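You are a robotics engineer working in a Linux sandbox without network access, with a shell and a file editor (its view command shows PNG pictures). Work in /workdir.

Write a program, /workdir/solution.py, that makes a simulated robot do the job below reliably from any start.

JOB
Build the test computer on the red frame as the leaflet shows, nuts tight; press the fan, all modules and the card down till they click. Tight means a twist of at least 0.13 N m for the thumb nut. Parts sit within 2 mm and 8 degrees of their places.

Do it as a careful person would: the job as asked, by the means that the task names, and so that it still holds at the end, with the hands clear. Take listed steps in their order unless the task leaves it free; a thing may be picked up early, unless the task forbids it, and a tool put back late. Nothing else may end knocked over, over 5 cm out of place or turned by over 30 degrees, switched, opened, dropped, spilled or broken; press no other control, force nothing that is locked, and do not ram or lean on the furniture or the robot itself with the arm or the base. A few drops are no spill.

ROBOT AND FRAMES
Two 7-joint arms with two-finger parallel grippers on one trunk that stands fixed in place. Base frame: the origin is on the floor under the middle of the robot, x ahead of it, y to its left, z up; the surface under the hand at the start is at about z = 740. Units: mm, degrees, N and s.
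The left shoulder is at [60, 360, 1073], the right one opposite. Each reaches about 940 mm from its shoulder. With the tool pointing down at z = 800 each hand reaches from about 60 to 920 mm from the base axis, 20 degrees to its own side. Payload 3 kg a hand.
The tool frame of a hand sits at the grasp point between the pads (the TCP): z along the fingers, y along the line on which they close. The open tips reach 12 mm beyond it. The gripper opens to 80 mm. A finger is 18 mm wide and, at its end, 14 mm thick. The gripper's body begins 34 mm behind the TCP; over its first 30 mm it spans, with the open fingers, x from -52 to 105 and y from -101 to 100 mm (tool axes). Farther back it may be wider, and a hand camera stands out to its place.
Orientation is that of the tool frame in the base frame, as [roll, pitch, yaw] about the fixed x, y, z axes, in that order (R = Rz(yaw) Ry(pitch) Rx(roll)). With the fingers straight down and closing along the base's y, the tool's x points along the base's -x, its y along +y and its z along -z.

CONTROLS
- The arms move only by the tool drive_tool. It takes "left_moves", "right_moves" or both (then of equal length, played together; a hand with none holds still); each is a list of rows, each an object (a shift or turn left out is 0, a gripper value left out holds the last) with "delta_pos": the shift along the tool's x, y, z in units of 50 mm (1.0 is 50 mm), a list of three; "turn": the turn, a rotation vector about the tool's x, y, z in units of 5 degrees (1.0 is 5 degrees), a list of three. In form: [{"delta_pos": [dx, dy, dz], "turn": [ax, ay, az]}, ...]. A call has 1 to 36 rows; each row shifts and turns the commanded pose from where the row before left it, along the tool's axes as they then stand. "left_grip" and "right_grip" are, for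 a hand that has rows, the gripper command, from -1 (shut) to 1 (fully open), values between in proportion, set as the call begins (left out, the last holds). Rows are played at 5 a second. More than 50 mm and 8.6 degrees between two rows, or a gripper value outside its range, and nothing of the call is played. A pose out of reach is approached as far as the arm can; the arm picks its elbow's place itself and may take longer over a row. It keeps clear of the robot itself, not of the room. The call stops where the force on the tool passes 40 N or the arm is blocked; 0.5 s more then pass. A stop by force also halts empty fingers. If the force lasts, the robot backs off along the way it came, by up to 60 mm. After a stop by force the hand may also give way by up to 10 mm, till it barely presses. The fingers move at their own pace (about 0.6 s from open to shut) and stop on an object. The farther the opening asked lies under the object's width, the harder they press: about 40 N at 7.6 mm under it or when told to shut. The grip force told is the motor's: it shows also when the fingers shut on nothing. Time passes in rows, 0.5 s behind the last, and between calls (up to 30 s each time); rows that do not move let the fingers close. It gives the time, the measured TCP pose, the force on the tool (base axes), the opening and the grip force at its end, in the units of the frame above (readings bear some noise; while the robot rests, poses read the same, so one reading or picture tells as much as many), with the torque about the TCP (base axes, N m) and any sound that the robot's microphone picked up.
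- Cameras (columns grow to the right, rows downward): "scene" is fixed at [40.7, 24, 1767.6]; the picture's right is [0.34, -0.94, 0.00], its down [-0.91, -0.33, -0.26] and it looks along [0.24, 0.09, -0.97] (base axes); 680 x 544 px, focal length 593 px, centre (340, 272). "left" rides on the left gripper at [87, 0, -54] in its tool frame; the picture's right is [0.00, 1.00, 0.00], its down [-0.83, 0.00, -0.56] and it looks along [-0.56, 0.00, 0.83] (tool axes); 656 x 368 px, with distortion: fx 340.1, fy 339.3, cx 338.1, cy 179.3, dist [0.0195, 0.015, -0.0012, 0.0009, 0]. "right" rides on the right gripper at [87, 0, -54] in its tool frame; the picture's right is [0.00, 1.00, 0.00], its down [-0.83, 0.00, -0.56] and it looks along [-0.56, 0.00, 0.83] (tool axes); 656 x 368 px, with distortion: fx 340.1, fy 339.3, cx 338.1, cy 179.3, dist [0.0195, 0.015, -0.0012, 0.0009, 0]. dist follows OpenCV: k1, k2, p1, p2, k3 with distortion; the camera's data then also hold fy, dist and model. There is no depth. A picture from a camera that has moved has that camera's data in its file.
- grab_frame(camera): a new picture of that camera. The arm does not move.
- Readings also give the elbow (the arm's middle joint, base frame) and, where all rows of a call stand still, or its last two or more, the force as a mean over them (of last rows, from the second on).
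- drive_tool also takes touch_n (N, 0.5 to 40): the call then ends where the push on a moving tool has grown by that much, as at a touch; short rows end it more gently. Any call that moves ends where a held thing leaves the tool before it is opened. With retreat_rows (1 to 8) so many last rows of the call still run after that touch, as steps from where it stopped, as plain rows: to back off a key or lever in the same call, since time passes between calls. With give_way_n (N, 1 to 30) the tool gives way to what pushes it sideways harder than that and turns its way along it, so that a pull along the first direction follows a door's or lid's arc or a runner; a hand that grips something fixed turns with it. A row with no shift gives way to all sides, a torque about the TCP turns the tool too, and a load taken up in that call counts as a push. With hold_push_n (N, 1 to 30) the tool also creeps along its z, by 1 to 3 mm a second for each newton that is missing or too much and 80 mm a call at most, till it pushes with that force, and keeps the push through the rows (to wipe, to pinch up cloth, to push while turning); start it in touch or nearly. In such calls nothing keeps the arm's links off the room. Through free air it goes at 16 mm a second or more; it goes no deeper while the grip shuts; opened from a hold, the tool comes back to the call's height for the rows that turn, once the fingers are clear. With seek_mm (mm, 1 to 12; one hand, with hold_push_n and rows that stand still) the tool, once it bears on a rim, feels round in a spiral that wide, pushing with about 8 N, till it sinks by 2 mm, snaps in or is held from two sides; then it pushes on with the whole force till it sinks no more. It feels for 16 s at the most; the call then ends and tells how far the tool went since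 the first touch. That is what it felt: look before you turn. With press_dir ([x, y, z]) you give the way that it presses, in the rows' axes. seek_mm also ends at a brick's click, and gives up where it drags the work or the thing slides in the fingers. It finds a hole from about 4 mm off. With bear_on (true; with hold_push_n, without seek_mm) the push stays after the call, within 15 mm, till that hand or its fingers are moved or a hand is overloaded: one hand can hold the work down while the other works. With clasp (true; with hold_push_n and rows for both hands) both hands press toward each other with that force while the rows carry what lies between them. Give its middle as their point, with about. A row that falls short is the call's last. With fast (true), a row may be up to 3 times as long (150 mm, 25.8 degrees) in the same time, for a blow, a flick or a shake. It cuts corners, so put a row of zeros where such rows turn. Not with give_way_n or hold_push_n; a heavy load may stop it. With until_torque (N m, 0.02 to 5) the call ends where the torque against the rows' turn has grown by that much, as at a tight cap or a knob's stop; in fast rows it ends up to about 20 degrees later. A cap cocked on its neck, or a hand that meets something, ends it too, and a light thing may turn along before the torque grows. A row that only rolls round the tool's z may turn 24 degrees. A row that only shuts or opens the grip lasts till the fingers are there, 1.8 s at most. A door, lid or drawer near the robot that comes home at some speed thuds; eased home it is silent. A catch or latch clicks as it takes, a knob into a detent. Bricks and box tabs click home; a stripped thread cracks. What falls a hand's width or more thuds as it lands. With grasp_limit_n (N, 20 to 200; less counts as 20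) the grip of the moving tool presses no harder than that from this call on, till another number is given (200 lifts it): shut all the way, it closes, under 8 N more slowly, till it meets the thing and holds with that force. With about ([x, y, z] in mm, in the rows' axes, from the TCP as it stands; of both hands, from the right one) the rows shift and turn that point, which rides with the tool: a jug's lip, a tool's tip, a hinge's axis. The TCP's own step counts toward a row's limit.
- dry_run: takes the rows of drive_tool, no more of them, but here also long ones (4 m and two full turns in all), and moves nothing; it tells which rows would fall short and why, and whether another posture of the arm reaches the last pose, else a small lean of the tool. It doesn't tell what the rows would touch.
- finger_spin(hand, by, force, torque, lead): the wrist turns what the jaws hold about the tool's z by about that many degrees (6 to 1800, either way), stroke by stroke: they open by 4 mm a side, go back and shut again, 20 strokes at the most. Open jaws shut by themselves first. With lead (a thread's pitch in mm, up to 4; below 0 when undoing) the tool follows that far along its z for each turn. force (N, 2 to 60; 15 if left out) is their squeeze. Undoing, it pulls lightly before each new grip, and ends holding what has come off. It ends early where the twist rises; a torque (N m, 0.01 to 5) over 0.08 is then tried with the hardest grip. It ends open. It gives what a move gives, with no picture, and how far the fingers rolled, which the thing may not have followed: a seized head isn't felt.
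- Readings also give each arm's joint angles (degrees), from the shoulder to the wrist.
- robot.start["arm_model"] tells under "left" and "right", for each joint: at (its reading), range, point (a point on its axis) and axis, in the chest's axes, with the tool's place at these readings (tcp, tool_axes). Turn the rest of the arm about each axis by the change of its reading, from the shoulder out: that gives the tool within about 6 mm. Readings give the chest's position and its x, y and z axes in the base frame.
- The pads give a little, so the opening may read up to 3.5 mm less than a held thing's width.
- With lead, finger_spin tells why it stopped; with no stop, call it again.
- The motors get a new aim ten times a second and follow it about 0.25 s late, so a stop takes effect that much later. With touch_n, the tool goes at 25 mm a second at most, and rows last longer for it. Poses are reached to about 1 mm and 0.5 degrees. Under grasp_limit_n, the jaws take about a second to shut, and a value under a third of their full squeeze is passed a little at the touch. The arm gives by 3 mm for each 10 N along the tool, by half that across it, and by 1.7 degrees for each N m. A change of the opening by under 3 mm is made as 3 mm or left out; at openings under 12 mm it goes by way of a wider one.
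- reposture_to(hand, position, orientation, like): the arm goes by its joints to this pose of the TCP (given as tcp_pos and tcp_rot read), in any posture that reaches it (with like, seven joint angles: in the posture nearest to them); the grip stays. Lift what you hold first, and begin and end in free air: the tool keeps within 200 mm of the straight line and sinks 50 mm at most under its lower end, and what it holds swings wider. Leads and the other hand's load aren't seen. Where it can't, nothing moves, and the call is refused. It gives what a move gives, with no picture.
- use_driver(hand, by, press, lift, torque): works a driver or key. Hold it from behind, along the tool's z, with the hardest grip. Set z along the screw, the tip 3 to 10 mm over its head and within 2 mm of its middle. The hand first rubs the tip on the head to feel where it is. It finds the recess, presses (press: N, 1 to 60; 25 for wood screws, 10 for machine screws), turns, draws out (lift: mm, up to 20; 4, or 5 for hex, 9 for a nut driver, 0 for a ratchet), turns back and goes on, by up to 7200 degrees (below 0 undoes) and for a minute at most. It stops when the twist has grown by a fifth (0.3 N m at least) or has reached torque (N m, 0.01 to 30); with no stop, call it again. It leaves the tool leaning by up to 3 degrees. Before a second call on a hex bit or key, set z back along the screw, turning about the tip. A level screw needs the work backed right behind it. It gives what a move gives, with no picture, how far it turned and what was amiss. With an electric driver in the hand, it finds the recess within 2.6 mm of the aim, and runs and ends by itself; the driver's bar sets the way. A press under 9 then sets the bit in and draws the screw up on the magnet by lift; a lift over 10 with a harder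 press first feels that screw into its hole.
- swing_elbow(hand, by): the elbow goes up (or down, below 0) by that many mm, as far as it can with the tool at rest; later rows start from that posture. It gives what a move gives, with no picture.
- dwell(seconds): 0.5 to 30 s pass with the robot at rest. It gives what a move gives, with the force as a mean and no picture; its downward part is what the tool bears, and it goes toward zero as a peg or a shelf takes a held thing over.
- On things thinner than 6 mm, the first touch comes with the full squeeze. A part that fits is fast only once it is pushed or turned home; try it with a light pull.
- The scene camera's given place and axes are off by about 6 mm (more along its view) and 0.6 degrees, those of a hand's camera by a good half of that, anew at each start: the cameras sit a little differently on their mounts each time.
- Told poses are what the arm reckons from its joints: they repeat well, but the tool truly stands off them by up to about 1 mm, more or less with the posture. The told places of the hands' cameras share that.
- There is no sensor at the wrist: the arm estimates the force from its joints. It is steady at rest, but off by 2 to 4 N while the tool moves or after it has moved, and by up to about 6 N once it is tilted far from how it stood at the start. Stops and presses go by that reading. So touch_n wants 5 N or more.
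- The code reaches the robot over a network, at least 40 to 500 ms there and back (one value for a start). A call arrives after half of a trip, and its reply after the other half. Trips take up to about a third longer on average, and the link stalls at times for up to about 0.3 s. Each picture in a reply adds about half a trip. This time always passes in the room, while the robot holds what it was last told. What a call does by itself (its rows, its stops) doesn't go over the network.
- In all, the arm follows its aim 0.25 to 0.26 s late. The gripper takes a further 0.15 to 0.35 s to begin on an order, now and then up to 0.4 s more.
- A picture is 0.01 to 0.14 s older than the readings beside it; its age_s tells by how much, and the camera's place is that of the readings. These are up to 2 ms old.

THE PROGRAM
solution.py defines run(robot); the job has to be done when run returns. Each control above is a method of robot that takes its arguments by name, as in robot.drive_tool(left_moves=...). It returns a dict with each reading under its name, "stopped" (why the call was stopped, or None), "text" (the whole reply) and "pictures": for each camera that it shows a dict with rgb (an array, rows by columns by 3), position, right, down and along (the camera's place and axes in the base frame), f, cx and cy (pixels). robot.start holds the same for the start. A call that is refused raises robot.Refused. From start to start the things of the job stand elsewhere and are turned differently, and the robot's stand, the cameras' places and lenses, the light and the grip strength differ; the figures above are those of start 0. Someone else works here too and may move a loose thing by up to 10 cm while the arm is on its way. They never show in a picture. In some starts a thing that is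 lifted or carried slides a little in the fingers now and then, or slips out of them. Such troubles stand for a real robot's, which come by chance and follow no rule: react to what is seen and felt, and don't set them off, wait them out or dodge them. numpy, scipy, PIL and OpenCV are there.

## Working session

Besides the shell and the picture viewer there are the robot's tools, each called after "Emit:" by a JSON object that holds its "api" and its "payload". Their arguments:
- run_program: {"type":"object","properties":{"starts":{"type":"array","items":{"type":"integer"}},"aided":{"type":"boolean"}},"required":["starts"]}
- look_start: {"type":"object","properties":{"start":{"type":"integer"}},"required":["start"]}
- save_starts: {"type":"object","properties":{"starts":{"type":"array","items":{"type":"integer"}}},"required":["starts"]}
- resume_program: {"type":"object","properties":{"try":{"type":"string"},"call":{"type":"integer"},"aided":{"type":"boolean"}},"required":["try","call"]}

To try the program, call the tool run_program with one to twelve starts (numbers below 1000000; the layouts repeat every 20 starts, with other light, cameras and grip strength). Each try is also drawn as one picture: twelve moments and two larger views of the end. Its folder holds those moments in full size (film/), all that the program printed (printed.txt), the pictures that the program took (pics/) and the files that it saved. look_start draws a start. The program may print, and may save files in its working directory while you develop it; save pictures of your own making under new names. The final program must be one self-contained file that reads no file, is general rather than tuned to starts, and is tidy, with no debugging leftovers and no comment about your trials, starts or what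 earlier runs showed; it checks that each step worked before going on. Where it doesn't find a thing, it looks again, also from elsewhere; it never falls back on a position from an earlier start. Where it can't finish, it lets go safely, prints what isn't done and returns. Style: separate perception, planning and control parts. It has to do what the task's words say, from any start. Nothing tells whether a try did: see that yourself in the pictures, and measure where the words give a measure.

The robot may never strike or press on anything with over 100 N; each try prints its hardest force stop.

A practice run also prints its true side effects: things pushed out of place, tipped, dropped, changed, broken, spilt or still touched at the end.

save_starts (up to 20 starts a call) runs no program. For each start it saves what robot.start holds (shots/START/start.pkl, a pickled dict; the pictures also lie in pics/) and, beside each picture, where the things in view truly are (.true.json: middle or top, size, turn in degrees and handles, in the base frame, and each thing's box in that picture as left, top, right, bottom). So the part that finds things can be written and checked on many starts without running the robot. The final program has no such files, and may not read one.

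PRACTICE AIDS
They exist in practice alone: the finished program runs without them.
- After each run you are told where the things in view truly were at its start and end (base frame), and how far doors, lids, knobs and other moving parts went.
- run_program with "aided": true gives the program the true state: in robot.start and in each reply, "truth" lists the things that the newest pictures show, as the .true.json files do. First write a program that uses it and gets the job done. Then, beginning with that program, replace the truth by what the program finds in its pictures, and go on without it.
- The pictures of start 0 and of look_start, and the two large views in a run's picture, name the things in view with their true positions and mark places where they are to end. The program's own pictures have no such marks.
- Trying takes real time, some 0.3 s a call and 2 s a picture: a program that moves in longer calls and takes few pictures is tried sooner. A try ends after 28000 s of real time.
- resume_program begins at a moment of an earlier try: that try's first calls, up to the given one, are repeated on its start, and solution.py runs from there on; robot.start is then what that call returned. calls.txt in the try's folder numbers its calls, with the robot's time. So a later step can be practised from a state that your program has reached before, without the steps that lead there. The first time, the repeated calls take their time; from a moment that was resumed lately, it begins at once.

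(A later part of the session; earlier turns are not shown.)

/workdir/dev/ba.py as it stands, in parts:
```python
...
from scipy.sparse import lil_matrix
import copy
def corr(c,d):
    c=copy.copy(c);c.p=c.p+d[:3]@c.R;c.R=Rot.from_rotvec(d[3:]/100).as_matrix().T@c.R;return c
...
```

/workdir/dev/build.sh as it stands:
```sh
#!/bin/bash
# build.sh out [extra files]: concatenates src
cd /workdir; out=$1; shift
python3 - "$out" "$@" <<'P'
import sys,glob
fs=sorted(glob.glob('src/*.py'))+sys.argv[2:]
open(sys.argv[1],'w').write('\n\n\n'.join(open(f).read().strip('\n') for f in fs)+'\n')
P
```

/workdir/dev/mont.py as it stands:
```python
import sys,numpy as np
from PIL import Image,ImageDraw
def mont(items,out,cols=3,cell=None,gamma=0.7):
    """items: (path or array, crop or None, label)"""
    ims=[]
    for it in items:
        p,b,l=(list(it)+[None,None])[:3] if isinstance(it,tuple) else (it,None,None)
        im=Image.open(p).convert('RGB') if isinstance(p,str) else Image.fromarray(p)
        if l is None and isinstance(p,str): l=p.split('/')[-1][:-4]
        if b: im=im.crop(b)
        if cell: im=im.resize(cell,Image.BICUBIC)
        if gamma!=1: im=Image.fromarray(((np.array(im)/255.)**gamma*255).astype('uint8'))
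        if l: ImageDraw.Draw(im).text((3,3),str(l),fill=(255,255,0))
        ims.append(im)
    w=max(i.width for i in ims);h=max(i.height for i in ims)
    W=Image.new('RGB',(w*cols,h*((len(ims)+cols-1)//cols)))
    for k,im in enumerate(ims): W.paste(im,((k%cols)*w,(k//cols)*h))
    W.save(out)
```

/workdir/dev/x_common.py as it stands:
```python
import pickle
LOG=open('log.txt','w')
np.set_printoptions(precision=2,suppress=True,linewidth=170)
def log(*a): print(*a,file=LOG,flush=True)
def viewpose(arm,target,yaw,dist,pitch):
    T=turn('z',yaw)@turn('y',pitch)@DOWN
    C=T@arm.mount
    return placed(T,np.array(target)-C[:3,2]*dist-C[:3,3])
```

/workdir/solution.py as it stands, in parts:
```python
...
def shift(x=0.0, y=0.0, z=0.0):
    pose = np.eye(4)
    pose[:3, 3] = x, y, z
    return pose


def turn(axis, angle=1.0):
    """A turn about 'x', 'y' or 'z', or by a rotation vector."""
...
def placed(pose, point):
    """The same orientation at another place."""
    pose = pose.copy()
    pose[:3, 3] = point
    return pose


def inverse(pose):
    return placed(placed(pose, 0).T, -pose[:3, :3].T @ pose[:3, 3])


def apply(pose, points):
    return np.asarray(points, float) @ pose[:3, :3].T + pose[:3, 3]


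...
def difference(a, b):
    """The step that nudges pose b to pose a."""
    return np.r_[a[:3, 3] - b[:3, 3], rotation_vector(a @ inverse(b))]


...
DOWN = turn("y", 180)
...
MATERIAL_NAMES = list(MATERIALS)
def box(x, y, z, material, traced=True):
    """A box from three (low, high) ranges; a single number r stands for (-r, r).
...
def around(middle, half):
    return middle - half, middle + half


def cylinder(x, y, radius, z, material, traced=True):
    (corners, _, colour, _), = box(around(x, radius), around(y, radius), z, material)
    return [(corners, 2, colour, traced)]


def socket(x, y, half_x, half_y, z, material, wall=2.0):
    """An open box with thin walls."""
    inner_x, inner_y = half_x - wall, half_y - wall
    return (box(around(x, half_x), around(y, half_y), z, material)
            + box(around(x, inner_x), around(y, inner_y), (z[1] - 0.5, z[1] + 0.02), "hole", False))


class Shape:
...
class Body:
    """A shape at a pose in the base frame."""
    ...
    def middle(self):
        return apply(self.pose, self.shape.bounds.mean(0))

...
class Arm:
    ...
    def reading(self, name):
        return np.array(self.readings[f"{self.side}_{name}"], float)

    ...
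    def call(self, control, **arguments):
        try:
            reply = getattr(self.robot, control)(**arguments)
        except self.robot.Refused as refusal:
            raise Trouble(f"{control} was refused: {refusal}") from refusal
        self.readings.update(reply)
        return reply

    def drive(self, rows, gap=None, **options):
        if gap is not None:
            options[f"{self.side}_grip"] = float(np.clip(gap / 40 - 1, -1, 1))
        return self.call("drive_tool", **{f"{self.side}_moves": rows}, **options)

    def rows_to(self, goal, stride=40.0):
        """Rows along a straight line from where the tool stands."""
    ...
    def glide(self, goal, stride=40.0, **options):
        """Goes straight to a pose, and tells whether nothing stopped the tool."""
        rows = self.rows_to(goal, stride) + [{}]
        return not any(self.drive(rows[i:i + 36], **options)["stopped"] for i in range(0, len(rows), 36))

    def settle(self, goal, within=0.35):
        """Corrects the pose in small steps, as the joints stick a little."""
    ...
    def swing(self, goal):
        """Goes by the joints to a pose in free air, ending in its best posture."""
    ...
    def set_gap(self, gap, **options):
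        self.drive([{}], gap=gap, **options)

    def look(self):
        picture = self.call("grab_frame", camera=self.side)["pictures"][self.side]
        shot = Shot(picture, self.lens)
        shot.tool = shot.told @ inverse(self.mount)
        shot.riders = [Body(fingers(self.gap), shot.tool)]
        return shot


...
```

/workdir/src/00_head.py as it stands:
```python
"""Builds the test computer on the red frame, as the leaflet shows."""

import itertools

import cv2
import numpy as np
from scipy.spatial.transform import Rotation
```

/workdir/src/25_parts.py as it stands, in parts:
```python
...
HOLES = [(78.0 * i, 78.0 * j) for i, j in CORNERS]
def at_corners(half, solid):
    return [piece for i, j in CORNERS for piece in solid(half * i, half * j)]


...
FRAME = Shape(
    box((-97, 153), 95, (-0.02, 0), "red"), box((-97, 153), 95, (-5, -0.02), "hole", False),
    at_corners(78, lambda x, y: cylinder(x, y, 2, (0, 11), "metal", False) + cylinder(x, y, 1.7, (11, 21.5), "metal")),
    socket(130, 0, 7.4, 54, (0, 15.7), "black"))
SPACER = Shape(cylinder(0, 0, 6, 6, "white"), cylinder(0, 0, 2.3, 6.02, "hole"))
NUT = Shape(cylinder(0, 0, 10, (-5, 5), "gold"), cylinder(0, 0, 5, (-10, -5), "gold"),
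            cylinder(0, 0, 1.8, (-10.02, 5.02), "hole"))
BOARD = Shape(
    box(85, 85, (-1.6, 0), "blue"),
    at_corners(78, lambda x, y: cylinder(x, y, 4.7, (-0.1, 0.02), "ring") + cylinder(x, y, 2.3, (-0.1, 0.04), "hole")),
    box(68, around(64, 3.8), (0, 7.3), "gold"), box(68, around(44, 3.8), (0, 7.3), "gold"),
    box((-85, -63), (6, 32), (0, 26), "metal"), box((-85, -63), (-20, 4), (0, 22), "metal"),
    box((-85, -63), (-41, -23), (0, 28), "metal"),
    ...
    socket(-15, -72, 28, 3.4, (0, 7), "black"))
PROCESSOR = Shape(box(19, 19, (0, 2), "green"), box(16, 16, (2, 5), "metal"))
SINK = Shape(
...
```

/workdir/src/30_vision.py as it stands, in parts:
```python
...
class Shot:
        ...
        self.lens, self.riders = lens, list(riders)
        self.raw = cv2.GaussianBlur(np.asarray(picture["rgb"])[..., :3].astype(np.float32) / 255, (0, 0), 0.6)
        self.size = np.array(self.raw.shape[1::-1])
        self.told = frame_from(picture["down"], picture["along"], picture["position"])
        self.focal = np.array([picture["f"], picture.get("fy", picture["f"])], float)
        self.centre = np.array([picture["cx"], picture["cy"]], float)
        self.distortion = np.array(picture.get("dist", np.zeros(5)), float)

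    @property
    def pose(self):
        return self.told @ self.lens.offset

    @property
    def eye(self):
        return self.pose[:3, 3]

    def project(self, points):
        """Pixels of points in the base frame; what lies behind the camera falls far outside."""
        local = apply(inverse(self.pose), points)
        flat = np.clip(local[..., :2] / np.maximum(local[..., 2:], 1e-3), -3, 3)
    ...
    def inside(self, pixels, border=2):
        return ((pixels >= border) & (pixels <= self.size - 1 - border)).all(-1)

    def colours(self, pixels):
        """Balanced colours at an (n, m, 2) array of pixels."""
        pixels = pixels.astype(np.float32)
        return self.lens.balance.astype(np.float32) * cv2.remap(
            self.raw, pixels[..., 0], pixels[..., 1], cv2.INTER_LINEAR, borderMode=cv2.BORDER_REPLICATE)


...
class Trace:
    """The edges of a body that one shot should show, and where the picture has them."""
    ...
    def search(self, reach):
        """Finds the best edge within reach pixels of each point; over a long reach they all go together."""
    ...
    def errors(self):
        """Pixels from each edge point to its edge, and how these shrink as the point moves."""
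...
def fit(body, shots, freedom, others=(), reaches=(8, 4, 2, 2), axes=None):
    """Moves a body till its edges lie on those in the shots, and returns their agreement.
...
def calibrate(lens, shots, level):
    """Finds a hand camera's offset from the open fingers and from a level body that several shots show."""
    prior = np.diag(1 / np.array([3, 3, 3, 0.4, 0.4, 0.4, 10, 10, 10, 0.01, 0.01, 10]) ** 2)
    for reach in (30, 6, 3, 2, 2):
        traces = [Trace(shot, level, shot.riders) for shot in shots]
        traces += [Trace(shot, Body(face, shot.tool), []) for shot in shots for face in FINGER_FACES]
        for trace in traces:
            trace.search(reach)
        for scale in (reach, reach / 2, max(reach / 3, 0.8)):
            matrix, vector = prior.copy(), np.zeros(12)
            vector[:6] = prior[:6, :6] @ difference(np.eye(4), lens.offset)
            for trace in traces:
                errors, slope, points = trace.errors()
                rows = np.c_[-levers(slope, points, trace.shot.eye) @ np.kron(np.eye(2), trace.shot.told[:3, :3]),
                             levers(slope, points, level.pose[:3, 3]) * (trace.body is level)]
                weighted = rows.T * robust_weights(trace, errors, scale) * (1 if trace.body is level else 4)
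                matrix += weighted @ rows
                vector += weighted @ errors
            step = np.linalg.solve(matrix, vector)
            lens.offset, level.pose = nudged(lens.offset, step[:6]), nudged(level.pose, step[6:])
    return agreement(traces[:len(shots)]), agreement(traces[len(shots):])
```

```bash
cd /workdir && python3 - <<'P'
p='/workdir/src/30_vision.py';s=open(p).read()
s=s.replace('''            vector[:6] = prior[:6, :6] @ difference(np.eye(4), lens.offset)
''','').replace("matrix, vector = prior.copy(), np.zeros(12)","matrix, vector = prior.copy(), prior @ np.r_[difference(np.eye(4), lens.offset), difference(start, level.pose)]")
s=s.replace("    for reach in (30, 6, 3, 2, 2):\n","    start = level.pose\n    for reach in (30, 6, 3, 2, 2):\n")
s=s.replace('''    @property
    def pose(self):
        return self.told @ self.lens.offset
''','''    def seen_from_tool(self):
        """The same shot with the tool's axes in place of the base's."""
        shot = copy.copy(self)
        shot.told, shot.tool = inverse(self.tool) @ self.told, np.eye(4)
        shot.riders = [Body(rider.shape, inverse(self.tool) @ rider.pose) for rider in self.riders]
        return shot

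    @property
    def pose(self):
        return self.told @ self.lens.offset
''')
open(p,'w').write(s)
p='/workdir/src/00_head.py';s=open(p).read()
s=s.replace("import itertools","import copy\nimport itertools")
open(p,'w').write(s)
p='/workdir/src/25_parts.py';s=open(p).read()
s=s[:s.index('PROCESSOR = ')]+'''PROCESSOR = Shape(box(19, 19, (0, 1.8), "green"), box(16, 16, (1.8, 5), "metal"))
SINK = Shape(
    box(25, 25, (0, 24), "metal"), box(39, 7, (0, 2.7), "metal"),
    cylinder(-32, 0, 2.3, (-0.02, 2.72), "hole"), cylinder(32, 0, 2.3, (-0.02, 2.72), "hole"),
    at_corners(20, lambda x, y: cylinder(x, y, 1.6, (24, 31), "metal", False)))
FAN = Shape(box(25, 25, (0, 15), "black"), cylinder(0, 0, 7.5, (14, 15.02), "white"),
            at_corners(20, lambda x, y: cylinder(x, y, 1.9, (-0.02, 15.02), "hole")))
CELL = Shape([(np.array([[-10, -1.6, 0], [10, 1.6, 20]], float), 1, MATERIAL_NAMES.index("metal"), True)])
MEMORY = Shape(box(63, 2.8, (8, 31.5), "green"), box(66.5, 0.7, (0, 31), "green"))
DRIVE = Shape(box(3.5, 50, (0, 70), "black"))
POWER = Shape(box(26, 0.8, (17.5, 40), "gold"), box(26, 5, (8, 17.5), "white"), box(23, 3.5, (0, 8), "white"),
              [piece for x in (-16, 0, 16) for piece in box(around(x, 5), 5.4, (22, 34.5), "black")])
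CARD = Shape(box(42, 0.8, (8, 52), "red"), box((-30, 20), 0.8, (0, 8), "gold"),
             box((-42, -22), 7, (34, 49), "metal"), box((-8.5, 7), 2, (21, 36), "black"))
HOLDERS = Shape(
    socket(208, 35, 6.3, 70, (-9, 6), "grey"), socket(254, 35, 6.3, 70, (-9, 6), "grey"),
    socket(310, 40, 6.8, 53.3, (-9, 6), "grey"), socket(353, -10, 4.7, 13.2, (-9, 1.7), "grey"),
    socket(253, -87, 45.3, 4.1, (-9, 7), "grey"), socket(266, -153, 29.2, 8.2, (-9, 6.4), "grey"))
'''
s=s.replace('cylinder(0, 0, 2.3, 6.02, "hole")','cylinder(0, 0, 2.1, 6.02, "hole")').replace('cylinder(0, 0, 1.8, (-10.02','cylinder(0, 0, 2.0, (-10.02')
open(p,'w').write(s)
P
cat >> dev/x_common.py <<'P'
from PIL import Image
def draw(shot,bodies,others=(),zoom=(640,420),pad=25,reach=2):
    T=[Trace(shot,b,list(others)+list(bodies)+shot.riders) for b in bodies]
    px=np.concatenate([shot.project(apply(t.body.pose,t.local)) for t in T])
    if len(px): lo=np.maximum(px.min(0)-pad,0).astype(int);hi=np.minimum(px.max(0)+pad,shot.size).astype(int)
    else: lo,hi=np.zeros(2,int),shot.size
    zoom=min(zoom[0]/(hi-lo)[0],zoom[1]/(hi-lo)[1])
    im=(np.clip(shot.raw*shot.lens.balance,0,1)**0.75*255).astype('uint8')[lo[1]:hi[1],lo[0]:hi[0]]
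    im=cv2.resize(im,None,fx=zoom,fy=zoom,interpolation=cv2.INTER_CUBIC)
    for t in T:
        if not len(t.local): continue
        t.search(reach);e=t.errors()[0];p=(shot.project(apply(t.body.pose,t.local))-lo+0.5)*zoom-0.5
        for q,ee,w,wo in zip(p,e,t.weight,t.worth):
            cv2.circle(im,(int(round(q[0])),int(round(q[1]))),1,(0,255,0) if abs(ee)<1 and w>0.3*wo else (255,0,255),-1 if wo>0.5 else 1)
    return im
NS=[0]
def show(tag,shot,bodies,others=(),**k):
    NS[0]+=1;Image.fromarray(draw(shot,bodies,others,**k)).save('d%03d_%s.png'%(NS[0],tag))
class X:
    def __init__(s,robot):
        s.R=dict(robot.start);s.robot=robot;s.L=Arm(robot,'left',s.R);s.Q=Arm(robot,'right',s.R);s.B={}
    def save(s,name):
        pickle.dump(({a.side:(a.lens.offset,a.lens.balance,a.mount) for a in (s.L,s.Q)},{k:b.pose for k,b in s.B.items()}),open(name+'.pkl','wb'));log('saved',name,s.R['clock'])
    def truth(s,name,near=None):
        t=[x for x in s.R['truth'] if x['name']==name]
        if near is not None: t.sort(key=lambda x:np.linalg.norm(np.array(x['centre'][:2])-near[:2]))
        return t
    def calib(s,a,c):
        S=[];sg=-1 if a.side=='left' else 1
        for yaw,dist,pitch in ((0,330,30),(80*sg,240,10),(-60*sg,240,10)):
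            a.swing(viewpose(a,c,yaw,dist,pitch));S.append(a.look())
        F=Body(FRAME,shift(c[0],c[1]+28,757)@turn('z',-90))
        pts=apply(F.pose,[(u,v,-9) for u in np.arange(-150,200,10.) for v in (-125,-115,-105)]);cs=[]
        for h in S:
            px=h.project(pts);px=px[h.inside(px,5)&(px[:,1]<260)]
            if len(px): cs.append(h.colours(px[None])[0])
        a.lens.balance=0.45/np.median(np.concatenate(cs),0)
        log('calib',calibrate(a.lens,S,F),difference(a.lens.offset,np.eye(4)),F.pose[:3,3]);s.B['frame']=F
    def travel(s,a,T,z=880):
        P=a.pose
        if P[2,3]<z-5: a.glide(placed(P,(*P[:2,3],z)))
        a.swing(placed(T,(*T[:2,3],max(z,T[2,3]))))
        if T[2,3]<z: a.glide(T)
    def others(s): return list(s.B.values())
    def pick(s,a,key,grip,opening,free=(6,6,1.5,1,1,5),up=55,tname=None,**kw):
        b=s.B[key];s.travel(a,shift(0,0,up)@b.pose@grip);S=[a.look()]
        if tname:
            t=s.truth(tname,b.pose[:3,3])
            if t and 10<np.linalg.norm(np.array(t[0]['centre'][:2])-b.middle[:2])<105:
                b.pose=shift(*(np.array(t[0]['centre'])-b.middle))@b.pose;log('moved');s.travel(a,shift(0,0,up)@b.pose@grip);S=[a.look()]
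        p0=b.pose;g=fit(b,S,np.array(free,float),s.others(),(20,5,3,2));log(key,'fit1 %.2f'%g,difference(b.pose,p0),b.pose[:3,3]);show(key,S[0],[b],s.others())
        if abs(a.gap-opening)>3: a.set_gap(opening)
        a.glide(shift(0,0,14)@b.pose@grip);S.append(a.look())
        p0=b.pose;g=fit(b,S,np.array([2,2,1.5,1,1,2.]),s.others(),(5,3,2));log(key,'fit2 %.2f'%g,difference(b.pose,p0),b.pose[:3,3]);show(key,S[1],[b],s.others())
        ok=a.glide(b.pose@grip,stride=5,touch_n=8);a.settle(b.pose@grip,0.5)
        log(' at grip',ok,difference(a.pose,b.pose@grip),a.reading('force'))
        before=inverse(a.pose)@b.pose
        a.set_gap(0,**kw);log(' closed',a.gap,a.reading('finger_force'),a.reading('force'),difference(a.pose,b.pose@grip),s.R['clock'])
        s.held=Body(b.shape,inverse(a.pose)@b.pose);del s.B[key];s.key=key
        s.inhand(a,a.look(),'closed')
        a.glide(shift(0,0,25)@a.pose,stride=6);log(' lifted',a.gap,a.reading('force'))
    def inhand(s,a,shot,tag,free=(0.7,0.7,0.3,0.7,1.5,1)):
        h=shot.seen_from_tool();p0=s.held.pose;g=fit(s.held,[h],np.array(free),[],(5,3,2))
        log(' inhand',tag,'%.2f'%g,difference(s.held.pose,p0),s.held.pose[:3,3]);show(s.key+'_'+tag,h,[s.held])
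    def hover(s,a,base,seat,low,high=55,z=880,free=(1,1,1,.1,.1,.3)):
        T=lambda up:shift(0,0,up)@base.pose@seat@inverse(s.held.pose)
        s.travel(a,T(high),z);S=[]
        for up in (high,low):
            if up!=high: a.glide(T(up),stride=20)
            S.append(a.look());s.inhand(a,S[-1],'hover%d'%up)
            S[-1].riders.append(Body(s.held.shape,S[-1].tool@s.held.pose))
            p0=base.pose;g=fit(base,S,np.array(free),s.others(),(4,2,2));log(' base %.2f'%g,difference(base.pose,p0))
        show(s.key+'_base',S[-1],[base],s.others(),zoom=(980,550))
        a.settle(T(low));log(' settled',difference(a.pose,T(low)),a.reading('force'))
        return T(0)
    def down(s,a,T,over=1.0,stride=3,**kw):
        P=a.pose;a.drive(a.rows_to(shift(0,0,T[2,3]-over-P[2,3])@P,stride),**kw);s.tell(a,T,'down')
    def tell(s,a,T,tag):
        log('  ',tag,difference(a.pose,T),'F',a.reading('force'),'gap',a.gap,'t',s.R['clock'],s.R['stopped'],s.extra())
    def extra(s):
        return [l for l in s.R['text'].split('\n') if not l.startswith(('clock','left_','right_','chest','left joints','right joints','truth'))]
    def release(s,a,gap,up=40):
        s.B[s.key]=Body(s.held.shape,a.pose@s.held.pose)
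        a.set_gap(gap);a.glide(shift(0,0,up)@a.pose,stride=15)
    def check(s,a,base,seat,tname):
        b=s.B[s.key];b.pose=base.pose@seat;h=a.look();g=fit(b,[h],np.array([1,1,3,1,1,2.]),s.others(),(6,3,2))
        log(' check %.2f'%g,difference(b.pose,base.pose@seat),[(t['centre'],t['yaw'],t['tilt'],t['foot_top_z']) for t in s.truth(tname,b.middle)[:1]]);show(s.key+'_done',h,[b],s.others())
def top(x,y,z,yaw): return shift(x,y,z)@turn('z',yaw)@DOWN
P
cat > /tmp/x3.py <<'P'
def run(robot):
    x=X(robot);L,Q=x.L,x.Q;c=np.array([526,0,757.])
    Q.swing(placed(DOWN,(350,-600,1020)));x.calib(L,c);F=x.B['frame']
    # touch test
    x.travel(L,placed(DOWN,(526,0,775)));L.set_gap(0)
    for n in (5,15):
        L.drive(L.rows_to(placed(DOWN,(526,0,760)),1),touch_n=n);x.tell(L,F.pose,'touch');L.call('dwell',seconds=1);x.tell(L,F.pose,'dwell');L.glide(placed(DOWN,(526,0,775)))
    x.B['board']=Body(BOARD,shift(549,252,756.6)@turn('z',-90))
    for i,(p,h) in enumerate(zip(((422,153,754),(450,383,746),(322,216,746),(401,-111,754)),HOLES)):
        k='spacer%d'%i;x.B[k]=Body(SPACER,shift(*p))
        x.pick(L,k,top(0,0,7,0),26,free=(6,6,1.5,.1,.1,.1),tname='nylon spacer')
        seat=shift(*h,6)@turn('z',90)
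        T=x.hover(L,F,seat,25)
        x.down(L,T,0,touch_n=8)
        x.release(L,24);x.check(L,F,seat,'nylon spacer');x.save(k)
    x.pick(L,'board',top(-10,9,2.5+11,90),54,free=(4,4,1,.5,.5,2))
    seat=shift(0,0,13.6)
    T=x.hover(L,F,seat,14,z=870)
    x.down(L,T,0.5,touch_n=10)
    x.release(L,54,70);x.check(L,F,seat,'blue main board');x.save('board')
P
dev/build.sh solution.py dev/x_common.py /tmp/x3.py
```

```text
(no output)
```

Emit:
{"api": "run_program", "payload": {"starts": [6], "aided": true}}

```text
start 6: the program ran to its end; ended at 178 s after 139 calls; force stops 0; side effects: none; picture: runs/012_start6/film.png
truly, at the start (base frame, mm): nylon spacer middle [422.0, 153.0, 754.0], turned 45.0 degrees; nylon spacer middle [450.0, 383.0, 746.0], turned -5.0 degrees; nylon spacer middle [322.0, 216.0, 746.0], turned -70.0 degrees; nylon spacer middle [401.0, -111.0, 754.0], turned 40.0 degrees; blue main board middle [549.0, 252.0, 770.0], turned -90.0 degrees; processor middle [391.0, 310.0, 757.0], turned -85.0 degrees; alloy heat sink middle [355.0, 85.0, 763.0], turned 25.0 degrees; test drive middle [566.0, -282.0, 783.0], turned -90.0 degrees; clock cell middle [516.0, -325.0, 758.0], turned 0.0 degrees; thumb nut middle [322.0, -294.0, 749.0], turned -103.0 degrees; thumb nut middle [323.0, -48.0, 747.0], turned -51.0 degrees; thumb nut middle [381.0, 168.0, 755.0], turned 143.0 degrees; thumb nut middle [352.0, -135.0, 755.0], turned -147.0 degrees; cooler fan middle [637.0, -345.0, 757.0], turned -5.0 degrees; green memory module middle [561.0, -180.0, 764.0], turned 0.0 degrees; green memory module middle [561.0, -226.0, 764.0], turned 0.0 degrees
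truly, at the end (base frame, mm): nylon spacer middle [604.0, 106.0, 764.0], turned 45.0 degrees; nylon spacer middle [404.0, 437.0, 746.0], turned -4.0 degrees; nylon spacer middle [448.0, 106.0, 764.0], turned -69.0 degrees; nylon spacer middle [396.0, -74.0, 754.0], turned 79.0 degrees; blue main board middle [526.0, 27.0, 779.0], turned -90.0 degrees; processor middle [391.0, 310.0, 757.0], turned -85.0 degrees; alloy heat sink middle [355.0, 85.0, 763.0], turned 25.0 degrees; test drive middle [566.0, -282.0, 783.0], turned -90.0 degrees; clock cell middle [516.0, -325.0, 758.0], turned 0.0 degrees; thumb nut middle [322.0, -294.0, 749.0], turned -103.0 degrees; thumb nut middle [323.0, -48.0, 747.0], turned -51.0 degrees; thumb nut middle [381.0, 168.0, 755.0], turned 143.0 degrees; thumb nut middle [352.0, -135.0, 755.0], turned -147.0 degrees; cooler fan middle [637.0, -345.0, 757.0], turned -5.0 degrees; green memory module middle [561.0, -180.0, 764.0], turned 0.0 degrees; green memory module middle [561.0, -226.0, 764.0], turned 0.0 degrees
```

```bash
cd /workdir; d=$(ls -d runs/* | tail -1); cat $d/log.txt; cat $d/printed.txt | tail
```

```text
calib (np.float64(0.7897916079604355), np.float64(0.8514110197734396)) [ 2.85  1.29 -1.77  0.12  0.19 -0.43] [525.32  27.7  757.15]
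   touch [   0.38  -28.1    13.35 -127.14 -127.32   -0.11] F [-0.3 -2.1  1.1] gap 0.0 t 19.1 stopped in row 7 (left hand): the force on the tool changed by as much as was asked; the commanded pose now lies on the row's line, as far along as the tool got ["stopped in row 7 (left hand): the force on the tool changed by as much as was asked; the commanded pose now lies on the row's line, as far along as the tool got"]
   dwell [   0.38  -28.1    13.35 -127.14 -127.32   -0.11] F [-0.3 -2.   1. ] gap 0.0 t 20.7 None []
   touch [   1.08  -26.9    13.35 -127.3  -127.26    0.45] F [ 0.1 -1.   1.6] gap 0.0 t 24.6 stopped in row 11 (left hand): the force on the tool changed by as much as was asked; the commanded pose now lies on the row's line, as far along as the tool got ["stopped in row 11 (left hand): the force on the tool changed by as much as was asked; the commanded pose now lies on the row's line, as far along as the tool got"]
   dwell [  1.18 -27.    13.35 127.36 127.1   -0.56] F [ 0.  -1.   1.9] gap 0.0 t 26.3 None []
spacer0 fit1 0.61 [ 0.04 -0.09  0.79 -0.   -0.   -0.  ] [422.04 152.91 754.79]
spacer0 fit2 0.56 [ 0.27  0.13 -0.36  0.07 -0.09 -0.03] [422.31 153.04 754.43]
 at grip True [-0.5  -0.03  0.07 -0.07  0.09 -0.07] [ 0.7 -1.5 -0.1]
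 closed 11.0 37.6 [ 0.2 -1.7 -0.3] [ 0.4   0.27 -0.23 -0.07  0.09 -0.07] 39.0
 inhand closed 0.15 [ 0.21  0.27  0.06  0.01  0.23 -0.  ] [0.59 0.01 6.83]
 lifted 11.0 [-0.2 -1.6  0.2]
 inhand hover55 0.46 [ 0.02  0.02  0.02  0.01  0.51 -0.  ] [0.62 0.03 6.85]
 base 0.86 [ 0.92  0.46  0.2  -0.04 -0.01  0.01]
 inhand hover25 0.28 [ 0.05  0.02  0.02 -0.02  0.15  0.  ] [0.66 0.05 6.86]
 base 0.86 [-0.86 -0.16  0.97  0.   -0.04  0.  ]
 settled [-0.33  0.33  0.1   0.11  0.04  0.07] [ 1.3 -0.1  0. ]
   down [ 0.37  0.23 -0.    0.11  0.04 -0.03] F [ 0.2 -0.8 -1.3] gap 11.0 t 56.7 None []
 check 0.71 [-0.22  0.46  0.96 -0.29 -0.06  0.01] [([604.0, 106.0, 764.0], 45.0, 0, [758.0, 770.0])]
saved spacer0 59.4
spacer1 fit1 0.69 [-0.76  1.02  0.67  0.    0.   -0.  ] [449.24 384.02 746.67]
spacer1 fit2 0.36 [-0.19  0.01  0.24  0.03  0.1  -0.  ] [449.05 384.03 746.91]
 at grip True [ 0.13  0.28  0.39  0.07 -0.1  -0.4 ] [-1.5 -1.5  1.6]
 closed 0.0 29.0 [-1.7 -1.5  1.6] [ 0.13  0.28  0.39  0.07 -0.1  -0.4 ] 69.0
 inhand closed 0.00 [0. 0. 0. 0. 0. 0.] [ 0.15 -0.29  7.39]
 lifted 0.0 [-0.1 -2.7  0.7]
 inhand hover55 0.00 [0. 0. 0. 0. 0. 0.] [ 0.15 -0.29  7.39]
 base 0.71 [ 0.13  0.26 -0.23  0.06  0.03  0.02]
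 inhand hover25 0.00 [0. 0. 0. 0. 0. 0.] [ 0.15 -0.29  7.39]
 base 0.70 [-0.24 -0.04  0.31  0.08  0.    0.08]
 settled [ 0.09 -0.4  -0.16 -0.08  0.02 -0.19] [-0.2 -1.5  1.6]
   down [ 0.09 -0.5  18.84 -0.08  0.12 -0.19] F [ 0.3 -2.2  2.4] gap 0.0 t 84.3 stopped in row 5 (left hand): the force on the tool changed by as much as was asked; the commanded pose now lies on the row's line, as far along as the tool got ["stopped in row 5 (left hand): the force on the tool changed by as much as was asked; the commanded pose now lies on the row's line, as far along as the tool got"]
 check 0.04 [-0.11  0.07 -0.79 -0.   -0.    0.  ] [([604.0, 106.0, 764.0], 45.0, 0, [758.0, 770.0])]
saved spacer1 87.0
spacer2 fit1 0.77 [-0.52  0.4   1.22 -0.    0.   -0.  ] [321.48 216.4  747.22]
spacer2 fit2 0.78 [-0.09  0.09  0.13 -0.15 -0.19 -0.04] [321.39 216.5  747.34]
 at grip True [-0.27 -0.31 -0.34 -0.05 -0.11 -0.06] [ 1.2 -1.2  1.1]
 closed 10.6 38.0 [ 1.6 -1.1  1.4] [-0.27 -0.31 -0.34 -0.05 -0.11 -0.06] 100.1
 inhand closed 0.46 [ 0.52 -0.24  0.25 -0.03  0.09 -0.  ] [0.27 0.08 6.91]
 lifted 10.6 [ 2.3 -1.4  1.2]
 inhand hover55 0.24 [-0.27 -0.04  0.09  0.03 -0.04 -0.  ] [-0.    0.04  6.99]
 base 0.78 [-1.56 -0.22 -0.2  -0.03 -0.01 -0.07]
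 inhand hover25 0.20 [ 0.01 -0.    0.11  0.01  0.36 -0.  ] [0.01 0.03 7.1 ]
 base 0.69 [ 2.31  0.6  -4.17  0.   -0.07  0.04]
 settled [-0.14 -0.58  0.09  0.15  0.02 -0.18] [-0.8 -3.  -0.1]
   down [ 0.06 -0.58  4.99 -0.35 -0.19  0.32] F [-1.7 -3.   1.4] gap 10.6 t 118.5 stopped in row 9 (left hand): the force on the tool changed by as much as was asked; the commanded pose now lies on the row's line, as far along as the tool got ["stopped in row 9 (left hand): the force on the tool changed by as much as was asked; the commanded pose now lies on the row's line, as far along as the tool got"]
 check 0.14 [-0.03 -0.94  0.69  0.1  -0.01  0.  ] [([448.0, 106.0, 764.0], -69.0, 0, [758.0, 770.0])]
saved spacer2 121.3
spacer3 fit1 0.62 [-0.03  0.17  0.77 -0.    0.    0.  ] [ 400.97 -110.83  754.77]
spacer3 fit2 0.73 [-0.31 -0.14  0.44 -0.04  0.07  0.01] [ 400.66 -110.97  755.21]
 at grip True [-0.07  0.26  0.39  0.14  0.03 -0.01] [ 0.8 -1.8  1.9]
 closed 11.0 38.1 [ 1.  -1.9  1.8] [-0.07  0.26  0.39  0.14  0.03 -0.01] 131.6
 inhand closed 0.39 [ 0.07  0.32 -0.    0.01  0.11  0.  ] [-0.01  0.04  7.39]
 lifted 11.0 [ 1.  -2.3 -0.9]
 inhand hover55 0.42 [-0.08 -0.04  0.08  0.03  0.36 -0.  ] [-0.09 -0.    7.47]
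 base 0.38 [-0.54 -0.11  0.96 -0.03  0.02  0.05]
 inhand hover25 0.35 [-0.15 -0.    0.09  0.02  0.14 -0.01] [-0.24 -0.01  7.56]
 base 0.57 [-1.48 -0.72  2.43 -0.08 -0.09 -0.15]
 settled [ 0.04  0.37 -0.5   0.34 -0.17 -0.34] [ 1.2 -1.1  1.2]
   down [ 0.14 -0.23 21.4   0.24 -0.17 -0.34] F [ 1.8 -0.7  2.9] gap 11.0 t 143.2 stopped in row 4 (left hand): the force on the tool changed by as much as was asked; the commanded pose now lies on the row's line, as far along as the tool got ["stopped in row 4 (left hand): the force on the tool changed by as much as was asked; the commanded pose now lies on the row's line, as far along as the tool got"]
 check 0.00 [-0.03  0.   -0.19 -0.   -0.    0.  ] [([396.0, -74.0, 754.0], 79.0, 90, [746.0, 761.0])]
saved spacer3 145.7
board fit1 0.61 [-0.15  0.15  0.53  0.03  0.16 -0.04] [548.85 252.15 757.13]
board fit2 0.55 [ 0.   -0.01  0.2   0.05  0.15  0.01] [548.85 252.13 757.33]
 at grip True [-0.13 -0.41 -0.09  0.12 -0.31 -0.18] [ 1.2 -2.1  0.3]
 closed 41.8 38.4 [ 0.9 -2.1  1.5] [-0.23 -0.41  0.01  0.12 -0.31 -0.08] 159.6
 inhand closed 0.47 [-0.23 -0.4   0.36  0.04 -0.02 -0.1 ] [  8.6  -10.03  13.8 ]
 lifted 41.8 [-0.1 -2.5 -1.5]
 inhand hover55 0.48 [ 0.04 -0.01 -0.02 -0.02 -0.07  0.  ] [  8.64 -10.03  13.78]
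 base 0.00 [0. 0. 0. 0. 0. 0.]
 inhand hover14 0.46 [ 0.    0.01 -0.02  0.01 -0.03  0.  ] [  8.64 -10.03  13.75]
 base 0.56 [ 0.92  0.62  0.44 -0.   -0.01  0.26]
 settled [ 0.4  -0.11 -0.18 -0.12 -0.13  0.06] [ 0.1 -2.2 -1.6]
   down [ 0.9   0.09  0.42  0.08 -0.03  0.06] F [ 1.4 -3.7  0.2] gap 41.8 t 174.8 None []
 check 0.66 [ 0.66 -0.1  -4.87  4.39  0.41 -0.19] [([526.0, 27.0, 779.0], -90.0, 4, [758.0, 801.0])]
saved board 177.9
```

```bash
cd /workdir && cat >> dev/tools.py <<'P'
def last(n=1): return sorted(glob.glob('/workdir/runs/*'))[-n]
P
cat > dev/dm.py <<'P'
import sys,glob,re;sys.path.insert(0,'/workdir/dev')
from mont import mont
from PIL import Image
import numpy as np
d=sys.argv[3] if len(sys.argv)>3 else sorted(glob.glob('/workdir/runs/*'))[-1]
if not d.startswith('/'): d=sorted(glob.glob('/workdir/runs/'+d+'*'))[-1]
fs=[f for f in sorted(glob.glob(d+'/d[0-9]*.png')) if re.search(sys.argv[1],f.split('/')[-1])]
cols=int(sys.argv[2]) if len(sys.argv)>2 else 4
w=1900//cols;it=[]
for f in fs[:cols*cols+cols]:
    im=Image.open(f);s=min(w/im.width,w*0.66/im.height);it.append((np.array(im.resize((int(im.width*s),int(im.height*s)),Image.BICUBIC)),None,f.split('/')[-1][:-4]))
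mont(it,'/tmp/m1.png',cols=cols,gamma=1)
P
python3 dev/dm.py 'spacer[0123]_base|spacer[03]_(hover25|closed)|spacer0.png' 3; grep -l -i "frame" shots/*/pics/*.true.json | head -3; python3 - <<'P'
import json,glob
seen=set()
for f in sorted(glob.glob('/workdir/shots/*/pics/*.true.json')):
    for t in json.load(open(f))['things']:
        if t['name'] not in seen: seen.add(t['name']);print(t['name'],t.get('centre'),t.get('size'),t.get('foot_top_z'))
P
```

```text
nylon spacer [277.0, 190.0, 754.0] [12.0, 12.0, 12.0] [748.0, 760.0]
blue main board [443.0, 468.0, 772.0] [170.0, 170.0, 30.0] [748.0, 796.0]
processor [291.0, 460.0, 757.0] [38.0, 38.0, 5.0] [755.0, 760.0]
alloy heat sink [281.0, 353.0, 763.0] [78.0, 50.0, 31.0] [748.0, 779.0]
test drive [466.0, -132.0, 783.0] [7.0, 100.0, 70.0] [748.0, 818.0]
thumb nut [243.0, 474.0, 755.0] [20.0, 20.0, 15.0] [748.0, 763.0]
cooler fan [351.0, -208.0, 754.0] [50.0, 50.0, 15.0] [740.0, 768.0]
green memory module [461.0, -30.0, 764.0] [133.0, 6.0, 32.0] [748.0, 780.0]
power module [273.0, -88.0, 768.0] [52.0, 10.0, 41.0] [748.0, 789.0]
clock cell [566.0, -375.0, 758.0] [20.0, 3.0, 20.0] [748.0, 768.0]
```

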